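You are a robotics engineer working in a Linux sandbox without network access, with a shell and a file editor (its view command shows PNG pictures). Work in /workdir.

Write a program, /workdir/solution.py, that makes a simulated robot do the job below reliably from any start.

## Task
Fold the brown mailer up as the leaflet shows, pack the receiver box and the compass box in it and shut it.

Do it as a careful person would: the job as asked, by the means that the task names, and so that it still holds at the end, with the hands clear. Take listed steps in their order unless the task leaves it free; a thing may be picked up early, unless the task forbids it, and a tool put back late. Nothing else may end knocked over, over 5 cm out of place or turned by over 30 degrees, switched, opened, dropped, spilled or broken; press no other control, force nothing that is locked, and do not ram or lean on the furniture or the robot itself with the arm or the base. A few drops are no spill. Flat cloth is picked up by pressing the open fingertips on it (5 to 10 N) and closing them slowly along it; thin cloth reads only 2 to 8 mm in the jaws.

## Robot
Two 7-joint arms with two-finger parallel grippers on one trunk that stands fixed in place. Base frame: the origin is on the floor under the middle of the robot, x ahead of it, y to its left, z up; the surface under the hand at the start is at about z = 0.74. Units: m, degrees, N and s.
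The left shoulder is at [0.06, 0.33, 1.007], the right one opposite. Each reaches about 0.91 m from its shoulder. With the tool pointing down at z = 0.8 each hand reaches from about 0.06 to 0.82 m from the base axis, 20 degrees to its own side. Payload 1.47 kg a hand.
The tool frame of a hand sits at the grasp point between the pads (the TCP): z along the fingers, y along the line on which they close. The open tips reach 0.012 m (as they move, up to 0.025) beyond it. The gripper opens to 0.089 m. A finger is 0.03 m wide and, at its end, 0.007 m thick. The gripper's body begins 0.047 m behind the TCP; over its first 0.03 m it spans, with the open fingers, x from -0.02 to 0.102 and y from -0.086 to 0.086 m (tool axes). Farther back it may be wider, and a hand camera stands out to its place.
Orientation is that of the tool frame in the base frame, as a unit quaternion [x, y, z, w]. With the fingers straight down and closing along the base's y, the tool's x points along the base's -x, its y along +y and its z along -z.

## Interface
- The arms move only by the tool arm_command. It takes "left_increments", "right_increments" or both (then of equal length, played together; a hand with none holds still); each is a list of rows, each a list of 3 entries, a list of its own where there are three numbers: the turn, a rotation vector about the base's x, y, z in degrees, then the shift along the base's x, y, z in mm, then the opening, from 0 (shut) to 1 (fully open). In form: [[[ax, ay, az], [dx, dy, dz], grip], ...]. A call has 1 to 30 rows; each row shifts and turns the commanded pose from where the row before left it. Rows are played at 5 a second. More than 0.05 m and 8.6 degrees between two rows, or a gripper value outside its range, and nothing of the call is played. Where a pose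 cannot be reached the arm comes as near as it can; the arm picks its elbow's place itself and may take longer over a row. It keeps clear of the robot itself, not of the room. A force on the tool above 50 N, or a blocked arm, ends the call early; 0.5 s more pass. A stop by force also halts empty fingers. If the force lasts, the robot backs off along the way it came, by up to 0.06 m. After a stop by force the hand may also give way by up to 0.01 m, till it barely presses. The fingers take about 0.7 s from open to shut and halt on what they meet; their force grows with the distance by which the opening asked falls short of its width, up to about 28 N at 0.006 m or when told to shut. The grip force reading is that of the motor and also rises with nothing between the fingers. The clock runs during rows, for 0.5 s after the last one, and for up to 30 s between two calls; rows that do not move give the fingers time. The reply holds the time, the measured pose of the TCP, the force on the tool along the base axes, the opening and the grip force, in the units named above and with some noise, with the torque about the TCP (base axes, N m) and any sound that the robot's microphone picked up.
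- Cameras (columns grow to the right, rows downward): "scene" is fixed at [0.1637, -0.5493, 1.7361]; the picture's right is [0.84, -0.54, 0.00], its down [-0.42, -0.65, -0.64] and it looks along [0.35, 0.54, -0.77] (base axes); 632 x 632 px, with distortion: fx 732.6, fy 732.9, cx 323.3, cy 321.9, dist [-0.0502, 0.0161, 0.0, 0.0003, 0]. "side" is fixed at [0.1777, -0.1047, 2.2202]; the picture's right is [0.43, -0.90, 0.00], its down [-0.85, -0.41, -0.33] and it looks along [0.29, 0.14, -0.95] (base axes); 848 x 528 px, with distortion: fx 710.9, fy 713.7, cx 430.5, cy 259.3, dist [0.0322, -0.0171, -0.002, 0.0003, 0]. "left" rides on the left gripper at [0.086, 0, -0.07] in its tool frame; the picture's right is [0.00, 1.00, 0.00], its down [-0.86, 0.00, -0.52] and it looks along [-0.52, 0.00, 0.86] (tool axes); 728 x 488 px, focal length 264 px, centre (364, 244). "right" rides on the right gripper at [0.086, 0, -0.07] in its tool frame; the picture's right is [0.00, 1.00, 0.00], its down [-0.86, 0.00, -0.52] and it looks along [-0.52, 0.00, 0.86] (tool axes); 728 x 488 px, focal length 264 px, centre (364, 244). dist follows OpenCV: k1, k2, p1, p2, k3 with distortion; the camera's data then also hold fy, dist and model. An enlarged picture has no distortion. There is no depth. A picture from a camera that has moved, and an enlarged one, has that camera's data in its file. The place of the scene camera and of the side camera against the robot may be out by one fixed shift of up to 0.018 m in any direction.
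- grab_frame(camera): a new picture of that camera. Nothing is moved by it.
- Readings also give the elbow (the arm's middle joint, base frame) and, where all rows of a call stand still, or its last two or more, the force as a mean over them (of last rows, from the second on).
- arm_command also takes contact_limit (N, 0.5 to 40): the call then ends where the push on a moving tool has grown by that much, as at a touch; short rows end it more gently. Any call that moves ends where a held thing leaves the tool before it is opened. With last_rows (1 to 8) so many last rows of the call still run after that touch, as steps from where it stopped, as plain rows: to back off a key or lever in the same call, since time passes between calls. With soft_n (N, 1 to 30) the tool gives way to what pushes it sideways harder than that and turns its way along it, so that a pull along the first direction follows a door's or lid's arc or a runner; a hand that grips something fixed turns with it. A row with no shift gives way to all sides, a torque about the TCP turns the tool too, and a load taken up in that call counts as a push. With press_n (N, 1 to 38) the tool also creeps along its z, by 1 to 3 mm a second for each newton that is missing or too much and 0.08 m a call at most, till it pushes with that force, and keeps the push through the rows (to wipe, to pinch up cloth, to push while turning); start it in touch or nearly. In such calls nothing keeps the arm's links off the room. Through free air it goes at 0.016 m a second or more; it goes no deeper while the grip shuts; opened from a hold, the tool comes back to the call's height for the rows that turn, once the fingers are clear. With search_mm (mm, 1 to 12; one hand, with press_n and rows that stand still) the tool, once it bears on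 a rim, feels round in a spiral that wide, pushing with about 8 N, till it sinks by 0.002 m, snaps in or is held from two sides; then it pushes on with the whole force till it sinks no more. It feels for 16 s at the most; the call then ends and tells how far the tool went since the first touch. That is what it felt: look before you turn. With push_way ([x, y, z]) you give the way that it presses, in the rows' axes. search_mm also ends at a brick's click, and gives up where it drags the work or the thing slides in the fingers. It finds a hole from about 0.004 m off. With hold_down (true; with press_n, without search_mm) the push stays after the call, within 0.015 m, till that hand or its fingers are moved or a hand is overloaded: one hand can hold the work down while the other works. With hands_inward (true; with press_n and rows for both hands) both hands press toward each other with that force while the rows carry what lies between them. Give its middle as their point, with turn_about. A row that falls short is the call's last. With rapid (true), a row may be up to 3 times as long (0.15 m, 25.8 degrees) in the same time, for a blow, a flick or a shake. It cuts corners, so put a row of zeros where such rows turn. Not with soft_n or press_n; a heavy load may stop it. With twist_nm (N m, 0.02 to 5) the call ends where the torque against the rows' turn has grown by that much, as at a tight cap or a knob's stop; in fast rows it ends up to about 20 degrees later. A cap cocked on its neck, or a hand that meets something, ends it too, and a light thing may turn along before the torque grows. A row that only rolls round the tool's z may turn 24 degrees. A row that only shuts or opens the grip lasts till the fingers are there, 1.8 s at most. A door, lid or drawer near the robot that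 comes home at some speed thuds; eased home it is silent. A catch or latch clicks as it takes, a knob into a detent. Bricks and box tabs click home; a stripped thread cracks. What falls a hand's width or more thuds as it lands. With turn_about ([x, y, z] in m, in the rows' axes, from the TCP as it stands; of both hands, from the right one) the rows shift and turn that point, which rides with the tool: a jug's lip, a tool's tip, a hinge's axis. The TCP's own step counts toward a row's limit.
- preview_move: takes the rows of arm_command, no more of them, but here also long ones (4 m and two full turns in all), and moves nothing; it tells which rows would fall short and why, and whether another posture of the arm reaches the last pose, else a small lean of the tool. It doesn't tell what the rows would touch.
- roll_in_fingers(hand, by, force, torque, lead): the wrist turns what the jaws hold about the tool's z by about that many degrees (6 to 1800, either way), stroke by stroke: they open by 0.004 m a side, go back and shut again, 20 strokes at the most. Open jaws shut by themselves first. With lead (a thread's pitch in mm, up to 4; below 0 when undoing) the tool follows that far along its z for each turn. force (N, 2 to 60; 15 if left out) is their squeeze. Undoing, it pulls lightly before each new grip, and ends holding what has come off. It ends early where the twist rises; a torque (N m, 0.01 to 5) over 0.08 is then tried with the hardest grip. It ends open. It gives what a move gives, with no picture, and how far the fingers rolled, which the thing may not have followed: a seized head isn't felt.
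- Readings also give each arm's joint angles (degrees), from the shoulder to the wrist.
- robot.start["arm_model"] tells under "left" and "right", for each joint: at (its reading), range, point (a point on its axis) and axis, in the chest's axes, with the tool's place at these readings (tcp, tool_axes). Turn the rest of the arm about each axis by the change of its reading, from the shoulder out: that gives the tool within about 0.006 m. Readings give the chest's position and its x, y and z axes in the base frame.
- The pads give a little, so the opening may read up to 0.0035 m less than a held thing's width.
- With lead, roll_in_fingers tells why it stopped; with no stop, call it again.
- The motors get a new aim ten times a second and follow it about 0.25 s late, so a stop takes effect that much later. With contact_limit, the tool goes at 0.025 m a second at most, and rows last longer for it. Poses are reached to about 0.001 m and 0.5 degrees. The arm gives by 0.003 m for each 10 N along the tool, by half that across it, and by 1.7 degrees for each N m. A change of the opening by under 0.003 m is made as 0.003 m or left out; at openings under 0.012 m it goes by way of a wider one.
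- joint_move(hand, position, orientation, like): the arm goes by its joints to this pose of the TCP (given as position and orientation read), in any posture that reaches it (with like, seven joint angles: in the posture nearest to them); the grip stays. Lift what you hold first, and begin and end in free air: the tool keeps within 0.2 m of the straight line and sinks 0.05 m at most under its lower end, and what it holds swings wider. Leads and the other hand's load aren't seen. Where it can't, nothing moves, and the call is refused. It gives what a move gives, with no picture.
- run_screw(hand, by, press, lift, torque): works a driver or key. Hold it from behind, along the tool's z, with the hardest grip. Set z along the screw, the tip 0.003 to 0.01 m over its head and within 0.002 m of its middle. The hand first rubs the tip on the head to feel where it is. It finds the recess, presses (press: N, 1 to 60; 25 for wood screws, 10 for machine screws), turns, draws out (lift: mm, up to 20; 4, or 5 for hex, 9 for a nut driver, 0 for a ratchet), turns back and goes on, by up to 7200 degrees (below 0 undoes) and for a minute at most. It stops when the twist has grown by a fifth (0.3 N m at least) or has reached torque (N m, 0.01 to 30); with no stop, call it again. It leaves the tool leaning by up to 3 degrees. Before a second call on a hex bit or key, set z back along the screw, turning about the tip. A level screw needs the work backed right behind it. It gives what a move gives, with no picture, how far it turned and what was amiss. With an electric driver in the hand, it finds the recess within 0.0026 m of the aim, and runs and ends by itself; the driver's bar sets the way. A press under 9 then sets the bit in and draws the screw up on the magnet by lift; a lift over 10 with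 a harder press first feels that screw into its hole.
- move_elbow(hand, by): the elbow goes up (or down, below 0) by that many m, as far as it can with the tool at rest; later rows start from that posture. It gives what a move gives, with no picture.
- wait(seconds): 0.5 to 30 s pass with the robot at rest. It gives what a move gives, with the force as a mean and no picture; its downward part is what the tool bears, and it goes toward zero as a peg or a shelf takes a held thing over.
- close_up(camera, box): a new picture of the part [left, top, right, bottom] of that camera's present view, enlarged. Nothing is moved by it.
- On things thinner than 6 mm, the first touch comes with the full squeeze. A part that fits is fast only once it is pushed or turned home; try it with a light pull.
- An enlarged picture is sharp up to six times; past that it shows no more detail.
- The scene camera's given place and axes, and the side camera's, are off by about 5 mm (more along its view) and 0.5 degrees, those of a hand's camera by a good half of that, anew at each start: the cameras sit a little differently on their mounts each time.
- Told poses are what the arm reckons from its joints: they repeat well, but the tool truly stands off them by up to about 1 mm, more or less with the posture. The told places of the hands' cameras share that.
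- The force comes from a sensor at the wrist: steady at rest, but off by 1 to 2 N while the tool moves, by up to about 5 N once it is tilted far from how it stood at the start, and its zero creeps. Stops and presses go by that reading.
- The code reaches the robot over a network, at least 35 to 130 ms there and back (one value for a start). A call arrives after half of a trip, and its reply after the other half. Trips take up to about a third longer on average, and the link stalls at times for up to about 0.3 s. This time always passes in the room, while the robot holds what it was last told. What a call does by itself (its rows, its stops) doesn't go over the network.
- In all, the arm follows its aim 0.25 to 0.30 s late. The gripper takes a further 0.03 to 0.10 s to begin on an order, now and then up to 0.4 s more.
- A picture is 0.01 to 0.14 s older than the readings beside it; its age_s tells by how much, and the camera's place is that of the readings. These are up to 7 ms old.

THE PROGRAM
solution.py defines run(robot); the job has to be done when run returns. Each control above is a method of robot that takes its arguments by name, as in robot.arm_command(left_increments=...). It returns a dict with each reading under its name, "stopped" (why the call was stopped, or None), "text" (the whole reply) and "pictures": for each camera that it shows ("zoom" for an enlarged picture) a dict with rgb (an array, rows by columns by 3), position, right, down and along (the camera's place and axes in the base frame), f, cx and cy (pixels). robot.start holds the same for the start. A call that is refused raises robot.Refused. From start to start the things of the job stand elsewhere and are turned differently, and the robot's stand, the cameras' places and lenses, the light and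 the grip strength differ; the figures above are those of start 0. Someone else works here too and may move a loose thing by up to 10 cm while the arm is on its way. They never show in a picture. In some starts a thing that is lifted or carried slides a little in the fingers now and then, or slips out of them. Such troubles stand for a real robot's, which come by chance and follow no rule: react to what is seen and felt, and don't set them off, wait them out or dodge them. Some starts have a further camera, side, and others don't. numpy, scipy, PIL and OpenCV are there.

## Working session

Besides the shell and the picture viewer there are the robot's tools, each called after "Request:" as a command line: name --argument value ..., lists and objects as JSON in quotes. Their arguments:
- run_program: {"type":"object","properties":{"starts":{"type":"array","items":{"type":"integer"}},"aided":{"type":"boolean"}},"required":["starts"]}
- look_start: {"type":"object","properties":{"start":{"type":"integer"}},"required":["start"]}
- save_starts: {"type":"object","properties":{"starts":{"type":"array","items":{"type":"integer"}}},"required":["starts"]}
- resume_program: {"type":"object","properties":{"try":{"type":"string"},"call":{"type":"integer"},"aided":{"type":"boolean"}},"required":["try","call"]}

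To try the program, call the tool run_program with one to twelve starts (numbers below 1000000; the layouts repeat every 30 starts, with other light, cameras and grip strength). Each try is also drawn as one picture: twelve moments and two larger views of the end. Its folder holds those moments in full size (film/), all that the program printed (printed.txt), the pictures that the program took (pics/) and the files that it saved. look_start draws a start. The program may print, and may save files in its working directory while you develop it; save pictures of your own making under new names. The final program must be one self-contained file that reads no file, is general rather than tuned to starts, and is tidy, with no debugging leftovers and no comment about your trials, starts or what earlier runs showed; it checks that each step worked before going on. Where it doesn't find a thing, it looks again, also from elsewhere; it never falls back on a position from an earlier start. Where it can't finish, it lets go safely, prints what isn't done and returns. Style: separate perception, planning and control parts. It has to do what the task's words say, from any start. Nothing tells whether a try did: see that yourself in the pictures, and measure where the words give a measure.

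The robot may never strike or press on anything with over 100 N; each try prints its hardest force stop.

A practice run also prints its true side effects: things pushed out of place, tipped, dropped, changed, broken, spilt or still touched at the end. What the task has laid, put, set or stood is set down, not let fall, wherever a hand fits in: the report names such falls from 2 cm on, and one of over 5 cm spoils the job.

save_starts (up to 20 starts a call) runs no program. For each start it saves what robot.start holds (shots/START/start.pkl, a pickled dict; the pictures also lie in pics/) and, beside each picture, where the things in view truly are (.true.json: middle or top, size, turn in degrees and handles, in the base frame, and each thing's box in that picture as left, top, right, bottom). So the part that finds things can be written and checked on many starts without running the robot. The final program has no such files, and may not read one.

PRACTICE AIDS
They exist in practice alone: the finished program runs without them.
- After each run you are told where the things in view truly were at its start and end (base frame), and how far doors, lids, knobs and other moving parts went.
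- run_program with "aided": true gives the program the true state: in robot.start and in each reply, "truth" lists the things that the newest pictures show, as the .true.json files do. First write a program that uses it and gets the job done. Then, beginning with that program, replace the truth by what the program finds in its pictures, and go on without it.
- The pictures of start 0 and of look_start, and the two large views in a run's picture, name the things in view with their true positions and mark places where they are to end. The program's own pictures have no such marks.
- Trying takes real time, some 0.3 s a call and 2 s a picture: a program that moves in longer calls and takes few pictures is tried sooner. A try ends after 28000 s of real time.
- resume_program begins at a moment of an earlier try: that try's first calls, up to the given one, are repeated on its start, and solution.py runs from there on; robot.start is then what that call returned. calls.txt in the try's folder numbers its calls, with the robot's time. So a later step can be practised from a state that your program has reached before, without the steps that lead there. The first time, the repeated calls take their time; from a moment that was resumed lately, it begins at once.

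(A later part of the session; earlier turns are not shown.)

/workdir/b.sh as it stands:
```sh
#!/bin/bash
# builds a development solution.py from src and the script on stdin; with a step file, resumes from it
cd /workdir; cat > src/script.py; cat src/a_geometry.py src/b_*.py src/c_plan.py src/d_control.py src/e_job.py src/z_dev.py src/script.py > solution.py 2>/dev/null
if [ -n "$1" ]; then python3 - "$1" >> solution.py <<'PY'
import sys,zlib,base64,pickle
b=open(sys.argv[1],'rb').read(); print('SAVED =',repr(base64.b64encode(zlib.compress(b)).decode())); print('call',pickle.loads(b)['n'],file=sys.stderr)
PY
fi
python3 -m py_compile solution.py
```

```bash
cd /workdir && ./b.sh </dev/null && tail -5 solution.py && cat src/b_perception.py
```

```text
            snapshot(j, i); say(f"== {i} {what} [{DEV['n']}]")
            if not j.attempt(what, step): j.attempt('clear', j.withdraw, False); raise Trouble('gave up')
    if last == 99: j.attempt('clear', j.withdraw, False); tell('DONE', truths())
def script(j, first): go(j, first)
SAVED = None


# ======================================================================================
# Perception: the things' outlines are fitted to the hand cameras' pictures
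# ======================================================================================

Panel = namedtuple("Panel", "parent hinge outward outline")
Shape = namedtuple("Shape", "panels thickness tint vivid")
State = namedtuple("State", "place angles")
Fit = namedtuple("Fit", "state found share")


def both_halves(*half):
    return np.array([*half, *[(-x, y) for x, y in reversed(half)]], float)


def strip(x0, x1, y0, y1):
    return np.array([(x0, -y0), (x1, -y1), (x1, y1), (x0, y0)], float)


def mailer_panels():
    panels = {
        "base": Panel(None, 0, None, strip(-HALF_LENGTH, HALF_LENGTH, HALF_WIDTH, HALF_WIDTH)),
        "front": Panel("base", HALF_WIDTH, -Y, both_halves((90, -56.5), (90, -115.2), (11, -115.2), (9, -109), (4, -105))),
        "back": Panel("base", HALF_WIDTH, Y, both_halves((90, 56.5), (90, 115.5))),
        "lid": Panel("back", HALF_WIDTH + WALL, Y, both_halves((82, 115.5), (82, 225))),
        "tuck": Panel("lid", HALF_WIDTH + WALL + LID, Y, both_halves((76.5, 225), (76.5, 257), (74.5, 266), (66, 274), (55, 277))),
    }
    ear = np.array([(90, 58), (138, 58), (142, 63), (142, 97), (116, 111), (90, 113)], float)
    wing = np.array([(82, 218), (131.3, 200.5), (131.3, 164), (121, 147), (108, 132), (94, 121.5), (82, 118)], float)
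    top, inner = HALF_LENGTH + WALL, HALF_LENGTH + WALL + WALL_TOP
    tabbed = both_halves((53.5, inner), (50.5, 215.5), (40, 215.5), (38, 218.3), (21, 218.3), (19, 215.5))[:, ::-1]
    for hand, side in SIDE.items():
        for name, parent, hinge, outline in (
                ("front ear", "front", EAR_X, ear * (1, -1)), ("back ear", "back", EAR_X, ear), ("wing", "lid", WING_X, wing),
                ("wall", "base", HALF_LENGTH, strip(HALF_LENGTH, top, 57, 57)),
                ("top", hand + " wall", top, strip(top, inner, 53.5, 53.5)),
                ("inner", hand + " top", inner, tabbed)):
            panels[f"{hand} {name}"] = Panel(parent, hinge, X * side, outline * (side, 1))
    return panels


def box_shape(length, width, height, tint):
    return Shape({"base": Panel(None, 0, None, strip(-length / 2, length / 2, width / 2, width / 2))}, height, tint, True)


MAILER = Shape(mailer_panels(), CARD, vec(0.20, -0.26), False)
BOX_WIDTH = {"receiver": 45, "compass": 52}
BOXES = {"receiver": box_shape(75, BOX_WIDTH["receiver"], 16, vec(-0.10, 0.16)),
         "compass": box_shape(56, BOX_WIDTH["compass"], 17, vec(0.2, -0.025))}


def panel_frames(shape, state):
    """For each panel, the turn and the shift that bring it from the flat blank to where it is."""
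    frames = {}
    for name, panel in shape.panels.items():
        R, t = frames[panel.parent] if panel.parent else (state.place.R, state.place.origin)
        if state.angles.get(name):
            crease = panel.outward * panel.hinge + UP * CARD / 2
            fold = turn(np.cross(panel.outward, UP), state.angles[name])
            R, t = R @ fold, t + R @ (crease - fold @ crease)
        frames[name] = R, t
    return frames


def faces(shape, state):
    """The polygons that bound the thing."""
    for name, (R, t) in panel_frames(shape, state).items():
        outline = shape.panels[name].outline
        under = np.c_[outline, np.zeros(len(outline))] @ R.T + t
        over = under + R[:, 2] * shape.thickness
        yield under
        yield over
        yield from np.stack([under, over, np.roll(over, 1, 0), np.roll(under, 1, 0)], axis=1)


def rim(shape, spacing):
    """Points round each panel's two faces in the flat blank: panel numbers, points and tangents."""
    numbers, points, tangents = [], [], []
    for number, panel in enumerate(shape.panels.values()):
        for a, b in zip(panel.outline, np.roll(panel.outline, 1, 0)):
            count = round(np.linalg.norm(b - a) / spacing)
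            for share, z in product((np.arange(count) + 0.5) / max(count, 1), (0, shape.thickness)):
                numbers.append(number)
                points.append((*(a + share * (b - a)), z))
                tangents.append((*unit(b - a), 0))
    return np.array(numbers), np.array(points), np.array(tangents)


def posed(shape, state, numbers, points):
    R, t = map(np.array, zip(*panel_frames(shape, state).values()))
    return np.einsum("nij,nj->ni", R[numbers], points) + t[numbers]


def sampled(image, pixels):
    """The image's values at these places, zero outside it."""
    flat = pixels.reshape(len(pixels), -1, 2).astype(np.float32)
    return cv2.remap(image, flat, None, cv2.INTER_LINEAR).reshape(pixels.shape[:-1])


class Camera:
    """What is known of a hand's camera: how it sits on its mount, and the table's colour in it."""

    def __init__(self):
        self.mount, self.table = np.zeros(6), None


class View:
    """One picture. Colours are taken as log ratios against the table's, which light and shade leave alone."""

    def __init__(self, picture, camera, bodies):
        self.camera, self.f = camera, picture["f"]
        self.centre = vec(picture["cx"], picture["cy"]) - 0.5
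        self.eye = np.array(picture["position"]) * 1000
        self.axes = Rotation.from_matrix([picture[axis] for axis in ("right", "down", "along")]).as_matrix()
        logs = np.log(cv2.GaussianBlur(picture["rgb"].astype(np.float32), (0, 0), 0.6) + 4)
        light, colour = logs[..., 1], logs[..., ::2] - logs[..., 1:2]
        ground = self.ground(light.shape)
        self.known = (light > 3) & ~self.hidden(light.shape, bodies)
        if camera.table is None:
            middle = self.known & (np.abs(ground[..., :2] - (650, 0)) < (170, 450)).all(axis=2) & (light > 4)
            camera.table = self.commonest(colour[middle]), np.median(light[middle])
        table, brightness = camera.table
        for reach in (0.07, 0.04):
            near = self.known & (light > brightness - 0.7) & (np.linalg.norm(colour - table, axis=2) < reach)
            table = colour[near].mean(axis=0) if near.sum() > 3000 else table
        self.colour, self.light = colour - np.float32(table), light - brightness

    @staticmethod
    def commonest(colours):
        counts, reds, blues = np.histogram2d(*colours.T, bins=30, range=((-0.18, 0.12), (-0.25, 0.05)))
        red, blue = np.unravel_index(cv2.GaussianBlur(counts, (0, 0), 1.5).argmax(), counts.shape)
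        return vec(reds[red], blues[blue]) + 0.005

    def frame(self, mount=None):
        mount = self.camera.mount if mount is None else mount
        return self.eye + mount[:3] @ self.axes, Rotation.from_rotvec(mount[3:], degrees=True).as_matrix() @ self.axes

    def project(self, points, mount=None):
        """The points' pixels and depths."""
        eye, axes = self.frame(mount)
        local = (points - eye) @ axes.T
        depth = np.maximum(local[..., 2], 20)
        return self.centre + self.f * local[..., :2] / depth[..., None], depth

    def ground(self, size):
        """Where each pixel's ray meets the table's plane."""
        eye, axes = self.frame()
        rows, columns = np.indices(size)
        rays = np.dstack([(columns - self.centre[0]) / self.f, (rows - self.centre[1]) / self.f, np.ones(size)]) @ axes
        return eye + rays * ((eye[2] - TABLE) / np.maximum(-rays[..., 2:], 1e-3))

    def hidden(self, size, bodies):
        """The pixels that the hand's own shut fingers or the given spheres cover."""
        mask = np.zeros(size, np.uint8)
        cv2.fillPoly(mask, [np.int32(both_halves((22, 22), (50, 100), (120, 160), (200, 175), (300, 250)) + self.centre)], 1)
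        for pixel, depth, radius in zip(*self.project(bodies[:, :3]), bodies[:, 3]):
            if depth > radius:
                cv2.circle(mask, tuple(map(int, pixel)), int(self.f * radius / depth), 1, -1)
        return mask > 0

    def confined(self, edge):
        """This view without what lies before the table's edge, where the floor may look like card."""
        self.known &= self.ground(self.known.shape)[..., 0] > edge + 5
        return self

    def bare(self):
        """Where the table itself shows."""
        smooth = cv2.GaussianBlur(self.colour, (0, 0), 1)
        return np.float32(self.known & (np.linalg.norm(smooth, axis=2) < 0.05) & (self.light > -0.9))

    def evidence(self, shape):
        """1 where the colour is the thing's, -1 where it is not, 0 where nothing can be told.
        A vivid thing is mostly stronger than its tint, and ends where its colour has fallen off."""
        tint = shape.tint
        share = self.colour @ np.float32(tint / (tint @ tint))
        stray = np.abs(self.colour @ np.float32(unit((-tint[1], tint[0]))))
        share[stray > 0.05 + 0.45 * np.linalg.norm(tint) * np.abs(share)] = 0
        if shape.vivid:
            share /= np.maximum(1, 0.8 * cv2.dilate(cv2.medianBlur(share, 3), np.ones((7, 7))))
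        return np.clip(2 * share - 1, -1, 1) * self.known

    def silhouette(self, shape, state, scale=1):
        mask = np.zeros(np.multiply(self.known.shape, scale), np.uint8)
        for face in faces(shape, state):
            pixels = (self.project(face)[0] + 0.5) * scale - 0.5
            cv2.fillPoly(mask, [np.int32(pixels * 16)], 1, shift=4)
        return mask

    def contour(self, shape, state, spacing=5):
        """The points of the rim that lie on the thing's outline, with their pixels and outward normals."""
        numbers, points, tangents = rim(shape, spacing)
        pixels = self.project(posed(shape, state, numbers, points))[0]
        along = self.project(posed(shape, state, numbers, points + tangents))[0] - pixels
        normals = along[:, ::-1] * (1, -1) / np.maximum(np.linalg.norm(along, axis=1, keepdims=True), 1e-6)
        probes = pixels[:, None] + normals[:, None] * vec(-4, -2, -0.6, 0.6, 2, 4)[:, None]
        covered = sampled(np.float32(self.silhouette(shape, state, 3)), (probes + 0.5) * 3 - 0.5) > 0.5
        outward = covered[:, 1:3].all(axis=1) & ~covered[:, 3:].any(axis=1)
        inward = covered[:, 3:5].all(axis=1) & ~covered[:, :3].any(axis=1)
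        normals[inward] *= -1
        keep = outward | inward
        return numbers[keep], points[keep], pixels[keep], normals[keep]


def find_edges(evidence, pixels, normals, reach):
    """How far along each normal the thing ends, whether it was found to, and whether that could be told."""
    offsets = np.arange(-reach - 3, reach + 3.1, 0.5)
    profiles = sampled(evidence, pixels[:, None] + normals[:, None] * offsets[:, None])
    windows = np.lib.stride_tricks.sliding_window_view(profiles, 13, axis=1)
    drops = windows[..., :6].mean(axis=2) - windows[..., 7:].mean(axis=2)
    best = (drops - 0.02 * np.abs(offsets[6:-6])).argmax(axis=1)
    rows = np.arange(len(best))
    where = offsets[best + 6] + windows[rows, best, 3:10].sum(axis=1) / 4
    return where, drops[rows, best] > 1.2, (windows[:, 2 * reach] != 0).all(axis=1)


def fit_outline(views, shape, state, loose=(), calibrate=False, reaches=(10, 5, 3, 3)):
    """Refines the thing's place, its loose creases and, if asked, the cameras' mounts.
    The unknowns are x, y, yaw, a bias common to all edges, the creases' angles and the mounts."""
    cameras = list(dict.fromkeys(view.camera for view in views)) if calibrate else []
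    evidence = [view.evidence(shape) for view in views]
    angles = [state.angles.get(name, 0) for name in loose]
    prior = np.r_[state.place.x, state.place.y, state.place.yaw, 0, angles, np.zeros(6 * len(cameras))]
    spread = np.r_[30, 30, 10, 0.1, [3] * len(loose), [0.7, 0.7, 1.5, 0.08, 0.08, 0.08] * len(cameras)]
    values = np.r_[prior[:4 + len(loose)], *(camera.mount for camera in cameras)]

    def unpack(v):
        guess = State(Place(*v[:3], state.place.height), {**state.angles, **dict(zip(loose, v[4:]))})
        return guess, dict(zip(cameras, v[4 + len(loose):].reshape(-1, 6)))

    def misfit(v):
        guess, mounts = unpack(v)
        errors = [(v - prior) / spread]
        for view, numbers, points, normals, edges in matches:
            pixels = view.project(posed(shape, guess, numbers, points), mounts.get(view.camera))[0]
            error = ((pixels - edges) * normals).sum(axis=1) + v[3]
            errors.append(error / (1 + (2 * error / reach) ** 2) ** 0.35)
        return np.concatenate(errors)

    for reach in reaches:
        matches, tested = [], 0
        for view, image in zip(views, evidence):
            numbers, points, pixels, normals = view.contour(shape, unpack(values)[0])
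            if len(numbers):
                where, found, told = find_edges(image, pixels, normals, reach)
                matches.append((view, numbers[found], points[found], normals[found], (pixels + normals * where[:, None])[found]))
                tested += (found | told).sum()
        values = least_squares(misfit, values, x_scale=np.minimum(spread, 1), max_nfev=6).x
        for camera, mount in unpack(values)[1].items():
            camera.mount = mount
    close = int((np.abs(misfit(values)[len(values):]) < 1.2).sum())
    return Fit(unpack(values)[0], close, close / max(tested, 1))


def search_place(views, shape, state, span, yaw_span, step):
    """The place within these spans at which the thing's outline suits the pictures best."""
    size = max(np.abs(panel.outline).max() for panel in shape.panels.values())
    shifts = np.array([(x, y, 0) for x in steps(-span[0], span[0], step) for y in steps(-span[1], span[1], step)])
    yaws = steps(-yaw_span, yaw_span, np.degrees(1.3 * step / size))
    scores = np.zeros((len(yaws), len(shifts)))
    for view in views:
        numbers, points, _, normals = view.contour(shape, state, size / 14)
        if not len(numbers):
            continue
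        image, middles = view.evidence(shape), posed(shape, state, numbers, points) - state.place.origin
        outward = normals @ view.frame()[1][:2] * step * 0.8
        for (row, yaw), side in product(enumerate(yaws), (-1, 1)):
            probes = (middles + side * outward) @ turn(UP, yaw).T + state.place.origin
            scores[row] -= side * sampled(image, view.project(shifts[:, None] + probes)[0]).sum(axis=1)
    yaw, shift = np.unravel_index(scores.argmax(), scores.shape)
    return state._replace(place=Place(*(state.place.origin + shifts[shift])[:2], state.place.yaw + yaws[yaw], state.place.height))


def merit(fit):
    return fit.share * min(fit.found, 60)


def search_table(views, shape, size):
    """The thing's best fit from searches round the largest patches of its colour."""
    reach = Table.GRID[:150, 35:-35] + UP * shape.thickness
    seen = np.max([sampled(view.evidence(shape), view.project(reach)[0]) for view in views], axis=0)
    patches, fits = cv2.GaussianBlur(np.maximum(seen, 0), (0, 0), size / 3 / Table.CELL), []
    while len(fits) < 4 and not any(fit.share > 0.75 and fit.found > 20 for fit in fits):
        spot = reach.reshape(-1, 3)[patches.argmax()]
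        patches[np.linalg.norm(reach - spot, axis=2) < size] = 0
        state = search_place(views, shape, State(Place(*spot[:2], 0), {}), (size / 2, size / 2), 180, 3 + size / 25)
        fits.append(fit_outline(views, shape, state))
    return max(fits, key=merit)


def search_box(views, shape, place, span):
    """A box's best fit within span of this place. Its length and width may be much alike, so both ways are tried."""
    place = search_place(views, shape, State(place, {}), (span, span), 90, 6).place
    return max((fit_outline(views, shape, State(place.moved(0, 0, yaw), {})) for yaw in (0, 90)), key=merit)


def search_mailer(views, state):
    """The state of a mailer that has been moved. Its outline changes as it turns, so several turns are tried."""
    guesses = [state._replace(place=state.place.moved(0, 0, yaw)) for yaw in (0, -30, 30)]
    guesses = [search_place(views, MAILER, guess, (120, 120), 20, 12) for guess in guesses]
    guesses = [search_place(views, MAILER, guess, (30, 30), 12, 6) for guess in guesses]
    return max((fit_outline(views, MAILER, guess) for guess in guesses), key=lambda fit: fit.found).state


def spot_inside(view, shape, mailer):
    """Where a box shows between the mailer's walls, in its frame; None unless all of it is there."""
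    grid = np.stack(np.meshgrid(np.arange(-130, 131), np.arange(-90, 91), [CARD + shape.thickness]), -1)[:, :, 0]
    seen = sampled(cv2.GaussianBlur(view.evidence(shape), (0, 0), 1.5), view.project(mailer.point(grid))[0]) > 0.5
    within = (np.abs(grid[..., :2]) < (HALF_LENGTH, HALF_WIDTH + 5)).all(axis=2)
    top = np.prod(np.ptp(shape.panels["base"].outline, axis=0))
    log(f'inside {seen[within].sum() / top:.2f} {seen[~within].sum() / top:.2f}', *([] if not seen.any() else [np.percentile(grid[seen], (3, 97), axis=0).mean(axis=0)]))
    if seen[within].sum() < 0.2 * top or seen[~within].sum() > 0.15 * top:
        return None
    return np.percentile(grid[seen & within], (3, 97), axis=0).mean(axis=0) * (1, 1, 0)


def search_angle(views, shape, state, name, angles):
    """The one of these angles at which the crease suits the pictures best."""
    evidence = [view.evidence(shape) for view in views]

    def score(angle):
        guess = state._replace(angles={**state.angles, name: angle})
        return sum(image[view.silhouette(shape, guess) > 0].sum() for view, image in zip(views, evidence))
    return max(angles, key=score)


class Table:
    """A map of the table top from above."""
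    CELL = 4.0
    GRID = np.stack(np.meshgrid(np.arange(200, 1000, CELL), np.arange(-700, 700, CELL), [TABLE], indexing="ij"), -1)[:, :, 0]

    def __init__(self, views):
        self.bare = np.max([sampled(view.bare(), view.project(self.GRID)[0]) for view in views], axis=0) > 0.6
        rows = self.bare[:, np.abs(self.GRID[0, :, 1]) < 420].sum(axis=1)
        rise = np.convolve(rows, (1, 1, 1, 0, -1, -1, -1), "same")
        self.edge = self.GRID[np.argmax(rise[:90]), 0, 0]

    def cells(self, points):
        return np.int32(np.round((np.asarray(points)[..., 1::-1] - self.GRID[0, 0, 1::-1]) / self.CELL))

    def cover(self, polygons):
        mask = np.zeros(self.bare.shape, np.uint8)
        for polygon in polygons:
            cv2.fillPoly(mask, [self.cells(polygon)], 1)
        return mask > 0

    def distance(self, mask):
        """For each cell, how far the nearest cell of the mask is."""
        return cv2.distanceTransform(np.uint8(~mask), cv2.DIST_L2, 5) * self.CELL

    def at(self, values, points):
        return sampled(values, self.cells(points)[:, None])[:, 0]

    def clear(self, things):
        """Notes that these things may be moved: what else is not bare table is in the way."""
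        movable = self.distance(self.cover(face for thing in things for face in faces(*thing))) < 14
        taken = ~self.bare & ~movable & (self.GRID[..., 0] > self.edge + 8)
        self.room = self.distance(cv2.morphologyEx(np.uint8(taken), cv2.MORPH_OPEN, np.ones((3, 3))) > 0)
```

Request:
run_program --starts '[45,21,2,5,11,26]' --aided true

```text
start 45: the program ran to its end; ended at 1383 s after 600 calls; force stops 0; side effects: none; picture: runs/070_start45/film.png
truly, at the start (base frame, m): brown mailer middle [0.496, 0.076, 0.741], turned -115.0 degrees; receiver box middle [0.486, 0.338, 0.748], turned 47.0 degrees; brown mailer inside top [0.5, 0.075, 0.743], turned -115.0 degrees; compass box middle [0.558, -0.251, 0.748], turned -44.0 degrees; brown mailer left front ear middle [0.467, 0.216, 0.741], turned to -0.0 degrees (shut 90.0, open 0.0); brown mailer left outer wall middle [0.547, 0.188, 0.741], turned to -0.0 degrees (shut 90.0, open 0.0); brown mailer left wall top middle [0.561, 0.218, 0.741], turned to 0.0 degrees (shut 90.0, open 0.0); brown mailer left inner wall middle [0.575, 0.247, 0.741], turned to 0.0 degrees (shut 90.0, open 0.0); brown mailer front wall middle [0.418, 0.112, 0.741], turned to 0.0 degrees (shut 90.0, open 0.0); brown mailer right inner wall middle [0.417, -0.094, 0.741], turned to 0.0 degrees (shut 90.0, open 0.0); brown mailer right wall top middle [0.431, -0.065, 0.741], turned to 0.0 degrees (shut 90.0, open 0.0); brown mailer right outer wall middle [0.444, -0.035, 0.741], turned to -0.0 degrees (shut 90.0, open 0.0); brown mailer right back ear middle [0.525, -0.063, 0.741], turned to 0.0 degrees (shut 90.0, open 0.0); brown mailer left back ear middle [0.621, 0.145, 0.741], turned to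 0.0 degrees (shut 90.0, open 0.0); brown mailer right front ear middle [0.371, 0.008, 0.741], turned to -0.0 degrees (shut 90.0, open 0.0); brown mailer right lid wing middle [0.608, -0.09, 0.741], turned to 0.0 degrees (shut 90.0, open 0.0)
truly, at the end (base frame, m): brown mailer middle [0.511, -0.025, 0.741], turned -92.0 degrees; receiver box middle [0.511, 0.009, 0.751], turned -2.0 degrees; brown mailer inside top [0.515, -0.025, 0.743], turned -92.0 degrees; compass box middle [0.508, -0.056, 0.751], turned -3.0 degrees; brown mailer right wall top middle [0.508, -0.115, 0.801], turned to 88.4 degrees (shut 90.0, open 0.0); brown mailer right front ear middle [0.476, -0.113, 0.77], turned to 89.5 degrees (shut 90.0, open 0.0); brown mailer right outer wall middle [0.508, -0.118, 0.771], turned to 89.5 degrees (shut 90.0, open 0.0); ball bearing middle [0.695, -0.505, 0.763], turned -90.0 degrees; brown mailer right inner wall middle [0.508, -0.111, 0.772], turned to 90.9 degrees (shut 90.0, open 0.0); brown mailer right lid wing middle [0.508, -0.107, 0.777], turned to 89.0 degrees (shut 90.0, open 0.0); brown mailer right back ear middle [0.539, -0.116, 0.769], turned to 89.5 degrees (shut 90.0, open 0.0); brown mailer left wall top middle [0.515, 0.066, 0.801], turned to 87.6 degrees (shut 90.0, open 0.0); brown mailer left front ear middle [0.483, 0.067, 0.77], turned to 89.5 degrees (shut 90.0, open 0.0); brown mailer left outer wall middle [0.515, 0.069, 0.771], turned to 89.5 degrees (shut 90.0, open 0.0); brown mailer left inner wall middle [0.514, 0.062, 0.772], turned to 91.7 degrees (shut 90.0, open 0.0); ball bearing middle [0.695, -0.61, 0.763], turned -90.0 degrees
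truly, parts that move: brown mailer left front ear turns from 90 (shut) to 0 (open) degrees: -0 at the start, -13.2 to 149.3 on the way, 89.5 at the end; brown mailer left outer wall turns from 90 (shut) to 0 (open) degrees: -0 at the start, -0 to 93.9 on the way, 89.5 at the end; brown mailer left wall top turns from 90 (shut) to 0 (open) degrees: 0 at the start, 0 to 98.6 on the way, 87.6 at the end; brown mailer left inner wall turns from 90 (shut) to 0 (open) degrees: 0 at the start, 0 to 109.4 on the way, 91.7 at the end; brown mailer front wall turns from 90 (shut) to 0 (open) degrees: 0 at the start, 0 to 141.2 on the way, 89.2 at the end; brown mailer right inner wall turns from 90 (shut) to 0 (open) degrees: 0 at the start, 0 to 109.3 on the way, 90.9 at the end; brown mailer right wall top turns from 90 (shut) to 0 (open) degrees: 0 at the start, -0.8 to 99.2 on the way, 88.4 at the end; brown mailer right outer wall turns from 90 (shut) to 0 (open) degrees: -0 at the start, -0 to 90.4 on the way, 89.5 at the end
DONE BW=91 FW=89 LBE=90 LFE=90 LIW=92 LLW=89 LOW=90 LWT=88 lid=91 RBE=90 RFE=90 RIW=91 RLW=89 ROW=90 RWT=88 TF=88
real 2525 s, cpu 74

start 21: the program ran to its end; ended at 1414 s after 622 calls; force stops 0; side effects: none; picture: runs/070_start21/film.png
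truly, at the start (base frame, m): brown mailer middle [0.512, 0.037, 0.741], turned -112.0 degrees; receiver box middle [0.61, 0.419, 0.748], turned -161.0 degrees; brown mailer inside top [0.516, 0.036, 0.743], turned -112.0 degrees; compass box middle [0.61, -0.237, 0.748], turned 1.0 degrees; brown mailer right inner wall middle [0.442, -0.137, 0.741], turned to 0.0 degrees (shut 90.0, open 0.0); brown mailer right wall top middle [0.454, -0.107, 0.741], turned to 0.0 degrees (shut 90.0, open 0.0); brown mailer right outer wall middle [0.466, -0.077, 0.741], turned to -0.0 degrees (shut 90.0, open 0.0); brown mailer left front ear middle [0.476, 0.176, 0.741], turned to -0.0 degrees (shut 90.0, open 0.0); brown mailer right back ear middle [0.548, -0.101, 0.741], turned to 0.0 degrees (shut 90.0, open 0.0); brown mailer right front ear middle [0.39, -0.037, 0.741], turned to -0.0 degrees (shut 90.0, open 0.0); brown mailer left inner wall middle [0.582, 0.212, 0.741], turned to 0.0 degrees (shut 90.0, open 0.0); brown mailer left wall top middle [0.57, 0.182, 0.741], turned to 0.0 degrees (shut 90.0, open 0.0); brown mailer left outer wall middle [0.558, 0.152, 0.741], turned to -0.0 degrees (shut 90.0, open 0.0); brown mailer right lid wing middle [0.632, -0.123, 0.741], turned to 0.0 degrees (shut 90.0, open 0.0); brown mailer front wall middle [0.432, 0.069, 0.741], turned to 0.0 degrees (shut 90.0, open 0.0); brown mailer back wall middle [0.592, 0.005, 0.741], turned to -0.0 degrees (shut 90.0, open 0.0)
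truly, at the end (base frame, m): brown mailer middle [0.516, -0.003, 0.741], turned -90.0 degrees; receiver box middle [0.512, 0.033, 0.751], turned 1.0 degrees; brown mailer inside top [0.52, -0.003, 0.743], turned -90.0 degrees; compass box middle [0.514, -0.034, 0.751], turned 180.0 degrees; brown mailer right wall top middle [0.516, -0.094, 0.801], turned to 88.0 degrees (shut 90.0, open 0.0); brown mailer left wall top middle [0.517, 0.087, 0.801], turned to 88.9 degrees (shut 90.0, open 0.0); brown mailer right front ear middle [0.484, -0.093, 0.77], turned to 89.5 degrees (shut 90.0, open 0.0); brown mailer right outer wall middle [0.515, -0.097, 0.771], turned to 89.5 degrees (shut 90.0, open 0.0); brown mailer left front ear middle [0.485, 0.087, 0.77], turned to 89.5 degrees (shut 90.0, open 0.0); brown mailer left outer wall middle [0.517, 0.09, 0.771], turned to 89.5 degrees (shut 90.0, open 0.0); brown mailer right inner wall middle [0.516, -0.09, 0.772], turned to 91.3 degrees (shut 90.0, open 0.0); brown mailer right lid wing middle [0.516, -0.086, 0.777], turned to 89.0 degrees (shut 90.0, open 0.0); brown mailer left inner wall middle [0.517, 0.083, 0.772], turned to 90.5 degrees (shut 90.0, open 0.0); brown mailer left lid wing middle [0.517, 0.079, 0.777], turned to 89.0 degrees (shut 90.0, open 0.0); brown mailer right back ear middle [0.546, -0.094, 0.769], turned to 89.5 degrees (shut 90.0, open 0.0); ball bearing middle [0.745, -0.455, 0.763], turned -90.0 degrees
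truly, parts that move: brown mailer right inner wall turns from 90 (shut) to 0 (open) degrees: 0 at the start, 0 to 105.4 on the way, 91.3 at the end; brown mailer right wall top turns from 90 (shut) to 0 (open) degrees: 0 at the start, -0.7 to 99.3 on the way, 88 at the end; brown mailer right outer wall turns from 90 (shut) to 0 (open) degrees: -0 at the start, -0 to 90.4 on the way, 89.5 at the end; brown mailer left front ear turns from 90 (shut) to 0 (open) degrees: -0 at the start, -16.8 to 153.1 on the way, 89.5 at the end; brown mailer right back ear turns from 90 (shut) to 0 (open) degrees: 0 at the start, -14.7 to 150.9 on the way, 89.5 at the end; brown mailer right front ear turns from 90 (shut) to 0 (open) degrees: -0 at the start, -16.8 to 151.6 on the way, 89.5 at the end; brown mailer left inner wall turns from 90 (shut) to 0 (open) degrees: 0 at the start, 0 to 106.6 on the way, 90.5 at the end; brown mailer left wall top turns from 90 (shut) to 0 (open) degrees: 0 at the start, 0 to 99.1 on the way, 88.9 at the end
Trying to pack the compass box: the right jaws shut to 0.0 mm.
DONE BW=91 FW=89 LBE=90 LFE=90 LIW=90 LLW=89 LOW=90 LWT=89 lid=91 RBE=90 RFE=90 RIW=91 RLW=89 ROW=90 RWT=88 TF=88
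real 2588 s, cpu 81

start 2: the program ran to its end; ended at 1392 s after 598 calls; force stops 0; side effects: none; picture: runs/070_start2/film.png
truly, at the start (base frame, m): brown mailer middle [0.466, 0.052, 0.741], turned -82.0 degrees; receiver box middle [0.56, 0.307, 0.748], turned -95.0 degrees; brown mailer inside top [0.47, 0.053, 0.743], turned -82.0 degrees; compass box middle [0.498, -0.348, 0.748], turned -112.0 degrees; brown mailer left back ear middle [0.533, 0.178, 0.741], turned to 0.0 degrees (shut 90.0, open 0.0); brown mailer left inner wall middle [0.439, 0.238, 0.741], turned to 0.0 degrees (shut 90.0, open 0.0); brown mailer right inner wall middle [0.492, -0.134, 0.741], turned to 0.0 degrees (shut 90.0, open 0.0); brown mailer left lid wing middle [0.621, 0.179, 0.741], turned to 0.0 degrees (shut 90.0, open 0.0); brown mailer right wall top middle [0.487, -0.102, 0.741], turned to 0.0 degrees (shut 90.0, open 0.0); brown mailer left wall top middle [0.444, 0.206, 0.741], turned to 0.0 degrees (shut 90.0, open 0.0); brown mailer right front ear middle [0.398, -0.074, 0.741], turned to -0.0 degrees (shut 90.0, open 0.0); brown mailer right outer wall middle [0.483, -0.07, 0.741], turned to -0.0 degrees (shut 90.0, open 0.0); brown mailer left outer wall middle [0.448, 0.174, 0.741], turned to -0.0 degrees (shut 90.0, open 0.0); brown mailer right back ear middle [0.566, -0.05, 0.741], turned to 0.0 degrees (shut 90.0, open 0.0); brown mailer front wall middle [0.381, 0.04, 0.741], turned to 0.0 degrees (shut 90.0, open 0.0); brown mailer lid middle [0.634, 0.076, 0.741], turned to -0.0 degrees (shut 90.0, open 0.0)
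truly, at the end (base frame, m): brown mailer middle [0.508, -0.013, 0.741], turned -90.0 degrees; receiver box middle [0.508, 0.02, 0.751], turned -179.0 degrees; brown mailer inside top [0.512, -0.013, 0.743], turned -90.0 degrees; compass box middle [0.504, -0.047, 0.751], turned 0.0 degrees; brown mailer right wall top middle [0.509, -0.103, 0.801], turned to 86.8 degrees (shut 90.0, open 0.0); brown mailer right front ear middle [0.477, -0.103, 0.77], turned to 89.5 degrees (shut 90.0, open 0.0); brown mailer right outer wall middle [0.509, -0.107, 0.771], turned to 89.5 degrees (shut 90.0, open 0.0); brown mailer right inner wall middle [0.509, -0.099, 0.772], turned to 92.4 degrees (shut 90.0, open 0.0); brown mailer right lid wing middle [0.509, -0.095, 0.777], turned to 89.0 degrees (shut 90.0, open 0.0); brown mailer left wall top middle [0.507, 0.077, 0.8], turned to 90.8 degrees (shut 90.0, open 0.0); ball bearing middle [0.695, -0.555, 0.763], turned -90.0 degrees; brown mailer right back ear middle [0.54, -0.103, 0.769], turned to 89.5 degrees (shut 90.0, open 0.0); brown mailer left front ear middle [0.475, 0.077, 0.77], turned to 89.5 degrees (shut 90.0, open 0.0); brown mailer left outer wall middle [0.507, 0.081, 0.771], turned to 89.5 degrees (shut 90.0, open 0.0); brown mailer left inner wall middle [0.507, 0.073, 0.771], turned to 88.5 degrees (shut 90.0, open 0.0); brown mailer left lid wing middle [0.508, 0.069, 0.777], turned to 89.0 degrees (shut 90.0, open 0.0)
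truly, parts that move: brown mailer left back ear turns from 90 (shut) to 0 (open) degrees: 0 at the start, -16.4 to 151.4 on the way, 89.5 at the end; brown mailer left inner wall turns from 90 (shut) to 0 (open) degrees: 0 at the start, 0 to 106.5 on the way, 88.5 at the end; brown mailer right inner wall turns from 90 (shut) to 0 (open) degrees: 0 at the start, 0 to 109.4 on the way, 92.4 at the end; brown mailer left lid wing turns from 90 (shut) to 0 (open) degrees: 0 at the start, -24.7 to 144.8 on the way, 89 at the end; brown mailer right wall top turns from 90 (shut) to 0 (open) degrees: 0 at the start, -0.8 to 98.2 on the way, 86.8 at the end; brown mailer left wall top turns from 90 (shut) to 0 (open) degrees: 0 at the start, 0 to 98.8 on the way, 90.8 at the end; brown mailer right front ear turns from 90 (shut) to 0 (open) degrees: -0 at the start, -17.1 to 151.3 on the way, 89.5 at the end; brown mailer right outer wall turns from 90 (shut) to 0 (open) degrees: -0 at the start, -0 to 90.4 on the way, 89.5 at the end
DONE BW=91 FW=89 LBE=90 LFE=90 LIW=88 LLW=89 LOW=90 LWT=91 lid=91 RBE=90 RFE=90 RIW=92 RLW=89 ROW=90 RWT=87 TF=88
real 2383 s, cpu 76

start 5: the program ran to its end; ended at 1442 s after 617 calls; force stops 0; side effects: none; picture: runs/070_start5/film.png
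truly, at the start (base frame, m): brown mailer middle [0.442, 0.07, 0.741], turned -89.0 degrees; receiver box middle [0.543, 0.367, 0.748], turned -84.0 degrees; brown mailer inside top [0.446, 0.07, 0.743], turned -89.0 degrees; compass box middle [0.54, -0.197, 0.748], turned -132.0 degrees; brown mailer right inner wall middle [0.444, -0.118, 0.741], turned to 0.0 degrees (shut 90.0, open 0.0); brown mailer right wall top middle [0.444, -0.086, 0.741], turned to 0.0 degrees (shut 90.0, open 0.0); brown mailer right outer wall middle [0.443, -0.053, 0.741], turned to -0.0 degrees (shut 90.0, open 0.0); brown mailer right front ear middle [0.359, -0.046, 0.741], turned to -0.0 degrees (shut 90.0, open 0.0); brown mailer right back ear middle [0.528, -0.044, 0.741], turned to 0.0 degrees (shut 90.0, open 0.0); brown mailer left inner wall middle [0.44, 0.258, 0.741], turned to 0.0 degrees (shut 90.0, open 0.0); brown mailer left wall top middle [0.44, 0.226, 0.741], turned to 0.0 degrees (shut 90.0, open 0.0); brown mailer left front ear middle [0.356, 0.184, 0.741], turned to -0.0 degrees (shut 90.0, open 0.0); brown mailer left outer wall middle [0.441, 0.193, 0.741], turned to -0.0 degrees (shut 90.0, open 0.0); brown mailer right lid wing middle [0.614, -0.032, 0.741], turned to 0.0 degrees (shut 90.0, open 0.0); brown mailer left back ear middle [0.525, 0.186, 0.741], turned to 0.0 degrees (shut 90.0, open 0.0); brown mailer front wall middle [0.356, 0.069, 0.741], turned to 0.0 degrees (shut 90.0, open 0.0)
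truly, at the end (base frame, m): brown mailer middle [0.51, -0.005, 0.741], turned -90.0 degrees; receiver box middle [0.509, 0.029, 0.751], turned -180.0 degrees; brown mailer inside top [0.514, -0.005, 0.743], turned -90.0 degrees; compass box middle [0.511, -0.036, 0.751], turned 0.0 degrees; ball bearing middle [0.695, -0.455, 0.763], turned -90.0 degrees; brown mailer right wall top middle [0.51, -0.095, 0.801], turned to 88.4 degrees (shut 90.0, open 0.0); brown mailer left wall top middle [0.511, 0.085, 0.801], turned to 88.3 degrees (shut 90.0, open 0.0); brown mailer right front ear middle [0.478, -0.095, 0.77], turned to 89.5 degrees (shut 90.0, open 0.0); brown mailer right outer wall middle [0.51, -0.098, 0.771], turned to 89.5 degrees (shut 90.0, open 0.0); brown mailer right inner wall middle [0.51, -0.091, 0.772], turned to 90.9 degrees (shut 90.0, open 0.0); brown mailer left front ear middle [0.479, 0.085, 0.77], turned to 89.5 degrees (shut 90.0, open 0.0); brown mailer right lid wing middle [0.511, -0.087, 0.777], turned to 89.0 degrees (shut 90.0, open 0.0); ball bearing middle [0.695, -0.56, 0.763], turned -90.0 degrees; brown mailer left outer wall middle [0.511, 0.089, 0.771], turned to 89.5 degrees (shut 90.0, open 0.0); brown mailer right back ear middle [0.541, -0.095, 0.769], turned to 89.5 degrees (shut 90.0, open 0.0); brown mailer left inner wall middle [0.511, 0.082, 0.772], turned to 91.0 degrees (shut 90.0, open 0.0)
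truly, parts that move: brown mailer right inner wall turns from 90 (shut) to 0 (open) degrees: 0 at the start, 0 to 109.8 on the way, 90.9 at the end; brown mailer right wall top turns from 90 (shut) to 0 (open) degrees: 0 at the start, -0.8 to 99.4 on the way, 88.4 at the end; brown mailer right outer wall turns from 90 (shut) to 0 (open) degrees: -0 at the start, -0 to 90.4 on the way, 89.5 at the end; brown mailer right front ear turns from 90 (shut) to 0 (open) degrees: -0 at the start, -14.6 to 150.6 on the way, 89.5 at the end; brown mailer right back ear turns from 90 (shut) to 0 (open) degrees: 0 at the start, -13.8 to 151.6 on the way, 89.5 at the end; brown mailer left inner wall turns from 90 (shut) to 0 (open) degrees: 0 at the start, 0 to 107.9 on the way, 91 at the end; brown mailer left wall top turns from 90 (shut) to 0 (open) degrees: 0 at the start, 0 to 99.1 on the way, 88.3 at the end; brown mailer left front ear turns from 90 (shut) to 0 (open) degrees: -0 at the start, -14.6 to 153.7 on the way, 89.5 at the end
Trying to pack the receiver box: the left hand was stopped: stopped in row 10 (left hand): the force on the tool changed by as much as was asked; the commanded pose now lies on the row's line, as far along as the tool got.
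DONE BW=91 FW=89 LBE=90 LFE=90 LIW=91 LLW=89 LOW=90 LWT=88 lid=91 RBE=90 RFE=90 RIW=91 RLW=89 ROW=90 RWT=88 TF=88
real 2673 s, cpu 85

start 11: the program ran to its end; ended at 1400 s after 616 calls; force stops 0; side effects: none; picture: runs/070_start11/film.png
truly, at the start (base frame, m): brown mailer middle [0.607, 0.004, 0.741], turned -120.0 degrees; receiver box middle [0.67, 0.267, 0.748], turned -33.0 degrees; brown mailer inside top [0.61, 0.002, 0.743], turned -120.0 degrees; compass box middle [0.592, -0.245, 0.748], turned -69.0 degrees; brown mailer right inner wall middle [0.512, -0.159, 0.741], turned to 0.0 degrees (shut 90.0, open 0.0); brown mailer right wall top middle [0.528, -0.131, 0.741], turned to 0.0 degrees (shut 90.0, open 0.0); brown mailer left front ear middle [0.592, 0.146, 0.741], turned to -0.0 degrees (shut 90.0, open 0.0); brown mailer right front ear middle [0.476, -0.053, 0.741], turned to -0.0 degrees (shut 90.0, open 0.0); brown mailer right outer wall middle [0.545, -0.102, 0.741], turned to -0.0 degrees (shut 90.0, open 0.0); brown mailer front wall middle [0.533, 0.047, 0.741], turned to 0.0 degrees (shut 90.0, open 0.0); brown mailer right back ear middle [0.622, -0.138, 0.741], turned to 0.0 degrees (shut 90.0, open 0.0); brown mailer left outer wall middle [0.669, 0.11, 0.741], turned to -0.0 degrees (shut 90.0, open 0.0); brown mailer left wall top middle [0.685, 0.138, 0.741], turned to 0.0 degrees (shut 90.0, open 0.0); brown mailer left inner wall middle [0.702, 0.166, 0.741], turned to 0.0 degrees (shut 90.0, open 0.0); brown mailer right lid wing middle [0.702, -0.172, 0.741], turned to 0.0 degrees (shut 90.0, open 0.0)
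truly, at the end (base frame, m): brown mailer middle [0.532, -0.004, 0.741], turned -90.0 degrees; receiver box middle [0.527, 0.029, 0.751], turned -180.0 degrees; brown mailer inside top [0.536, -0.004, 0.743], turned -90.0 degrees; compass box middle [0.53, -0.036, 0.751], turned -1.0 degrees; brown mailer right wall top middle [0.532, -0.094, 0.801], turned to 88.7 degrees (shut 90.0, open 0.0); brown mailer left wall top middle [0.532, 0.086, 0.801], turned to 87.5 degrees (shut 90.0, open 0.0); brown mailer right front ear middle [0.5, -0.094, 0.77], turned to 89.5 degrees (shut 90.0, open 0.0); brown mailer right outer wall middle [0.532, -0.098, 0.771], turned to 89.5 degrees (shut 90.0, open 0.0); brown mailer left front ear middle [0.5, 0.086, 0.77], turned to 89.5 degrees (shut 90.0, open 0.0); brown mailer right inner wall middle [0.532, -0.091, 0.772], turned to 90.7 degrees (shut 90.0, open 0.0); brown mailer right lid wing middle [0.532, -0.087, 0.777], turned to 89.0 degrees (shut 90.0, open 0.0); brown mailer left outer wall middle [0.532, 0.089, 0.771], turned to 89.5 degrees (shut 90.0, open 0.0); brown mailer left inner wall middle [0.532, 0.082, 0.772], turned to 91.8 degrees (shut 90.0, open 0.0); brown mailer left lid wing middle [0.532, 0.078, 0.777], turned to 89.0 degrees (shut 90.0, open 0.0); brown mailer right back ear middle [0.563, -0.094, 0.769], turned to 89.5 degrees (shut 90.0, open 0.0); brown mailer left back ear middle [0.563, 0.086, 0.769], turned to 89.5 degrees (shut 90.0, open 0.0)
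truly, parts that move: brown mailer right inner wall turns from 90 (shut) to 0 (open) degrees: 0 at the start, 0 to 106.9 on the way, 90.7 at the end; brown mailer right wall top turns from 90 (shut) to 0 (open) degrees: 0 at the start, -0.8 to 98.6 on the way, 88.7 at the end; brown mailer left front ear turns from 90 (shut) to 0 (open) degrees: -0 at the start, -17.3 to 153 on the way, 89.5 at the end; brown mailer right front ear turns from 90 (shut) to 0 (open) degrees: -0 at the start, -17.3 to 151.1 on the way, 89.5 at the end; brown mailer right outer wall turns from 90 (shut) to 0 (open) degrees: -0 at the start, -0 to 90.4 on the way, 89.5 at the end; brown mailer front wall turns from 90 (shut) to 0 (open) degrees: 0 at the start, 0 to 142.5 on the way, 89.3 at the end; brown mailer right back ear turns from 90 (shut) to 0 (open) degrees: 0 at the start, -13.6 to 149.4 on the way, 89.5 at the end; brown mailer left outer wall turns from 90 (shut) to 0 (open) degrees: -0 at the start, -0 to 94.1 on the way, 89.5 at the end
DONE BW=91 FW=89 LBE=90 LFE=90 LIW=92 LLW=89 LOW=90 LWT=88 lid=91 RBE=90 RFE=90 RIW=91 RLW=89 ROW=90 RWT=89 TF=88
real 2329 s, cpu 81

start 26: the program ran to its end; ended at 1383 s after 596 calls; force stops 0; side effects: none; picture: runs/070_start26/film.png
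truly, at the start (base frame, m): brown mailer middle [0.522, 0.103, 0.741], turned -87.0 degrees; receiver box middle [0.565, 0.381, 0.748], turned -115.0 degrees; brown mailer inside top [0.526, 0.103, 0.743], turned -87.0 degrees; compass box middle [0.6, -0.261, 0.748], turned -117.0 degrees; brown mailer right inner wall middle [0.531, -0.085, 0.741], turned to 0.0 degrees (shut 90.0, open 0.0); brown mailer right front ear middle [0.443, -0.016, 0.741], turned to -0.0 degrees (shut 90.0, open 0.0); brown mailer right wall top middle [0.53, -0.053, 0.741], turned to 0.0 degrees (shut 90.0, open 0.0); brown mailer right outer wall middle [0.528, -0.02, 0.741], turned to -0.0 degrees (shut 90.0, open 0.0); brown mailer right back ear middle [0.612, -0.008, 0.741], turned to 0.0 degrees (shut 90.0, open 0.0); brown mailer front wall middle [0.437, 0.099, 0.741], turned to 0.0 degrees (shut 90.0, open 0.0); brown mailer left front ear middle [0.433, 0.214, 0.741], turned to -0.0 degrees (shut 90.0, open 0.0); brown mailer left wall top middle [0.515, 0.259, 0.741], turned to 0.0 degrees (shut 90.0, open 0.0); brown mailer left inner wall middle [0.514, 0.291, 0.741], turned to 0.0 degrees (shut 90.0, open 0.0); brown mailer left outer wall middle [0.517, 0.226, 0.741], turned to -0.0 degrees (shut 90.0, open 0.0); brown mailer back wall middle [0.609, 0.107, 0.741], turned to -0.0 degrees (shut 90.0, open 0.0); brown mailer right lid wing middle [0.698, 0.007, 0.741], turned to 0.0 degrees (shut 90.0, open 0.0)
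truly, at the end (base frame, m): brown mailer middle [0.506, -0.003, 0.741], turned -91.0 degrees; receiver box middle [0.505, 0.031, 0.751], turned 178.0 degrees; brown mailer inside top [0.51, -0.003, 0.743], turned -91.0 degrees; compass box middle [0.504, -0.034, 0.751], turned -2.0 degrees; brown mailer right wall top middle [0.504, -0.093, 0.801], turned to 89.8 degrees (shut 90.0, open 0.0); brown mailer left wall top middle [0.509, 0.087, 0.801], turned to 87.5 degrees (shut 90.0, open 0.0); brown mailer right front ear middle [0.472, -0.092, 0.77], turned to 89.5 degrees (shut 90.0, open 0.0); brown mailer right outer wall middle [0.504, -0.096, 0.771], turned to 89.5 degrees (shut 90.0, open 0.0); brown mailer left front ear middle [0.477, 0.088, 0.77], turned to 89.5 degrees (shut 90.0, open 0.0); brown mailer left outer wall middle [0.509, 0.091, 0.771], turned to 89.5 degrees (shut 90.0, open 0.0); brown mailer right inner wall middle [0.504, -0.089, 0.772], turned to 89.5 degrees (shut 90.0, open 0.0); brown mailer right lid wing middle [0.505, -0.085, 0.777], turned to 89.8 degrees (shut 90.0, open 0.0); brown mailer left inner wall middle [0.508, 0.084, 0.772], turned to 91.8 degrees (shut 90.0, open 0.0); brown mailer left lid wing middle [0.509, 0.08, 0.777], turned to 89.0 degrees (shut 90.0, open 0.0); brown mailer right back ear middle [0.535, -0.094, 0.769], turned to 89.5 degrees (shut 90.0, open 0.0); brown mailer left back ear middle [0.54, 0.087, 0.769], turned to 89.5 degrees (shut 90.0, open 0.0)
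truly, parts that move: brown mailer right inner wall turns from 90 (shut) to 0 (open) degrees: 0 at the start, 0 to 109.1 on the way, 89.5 at the end; brown mailer right front ear turns from 90 (shut) to 0 (open) degrees: -0 at the start, -16.9 to 150.6 on the way, 89.5 at the end; brown mailer right wall top turns from 90 (shut) to 0 (open) degrees: 0 at the start, -0.7 to 99.1 on the way, 89.8 at the end; brown mailer right outer wall turns from 90 (shut) to 0 (open) degrees: -0 at the start, -0 to 90.4 on the way, 89.5 at the end; brown mailer right back ear turns from 90 (shut) to 0 (open) degrees: 0 at the start, -14.4 to 151.9 on the way, 89.5 at the end; brown mailer front wall turns from 90 (shut) to 0 (open) degrees: 0 at the start, 0 to 142.4 on the way, 89.7 at the end; brown mailer left front ear turns from 90 (shut) to 0 (open) degrees: -0 at the start, -16.9 to 151.9 on the way, 89.5 at the end; brown mailer left wall top turns from 90 (shut) to 0 (open) degrees: 0 at the start, 0 to 98.6 on the way, 87.5 at the end
DONE BW=91 FW=90 LBE=90 LFE=90 LIW=92 LLW=89 LOW=90 LWT=88 lid=92 RBE=90 RFE=90 RIW=90 RLW=90 ROW=90 RWT=90 TF=88
real 2525 s, cpu 78
```

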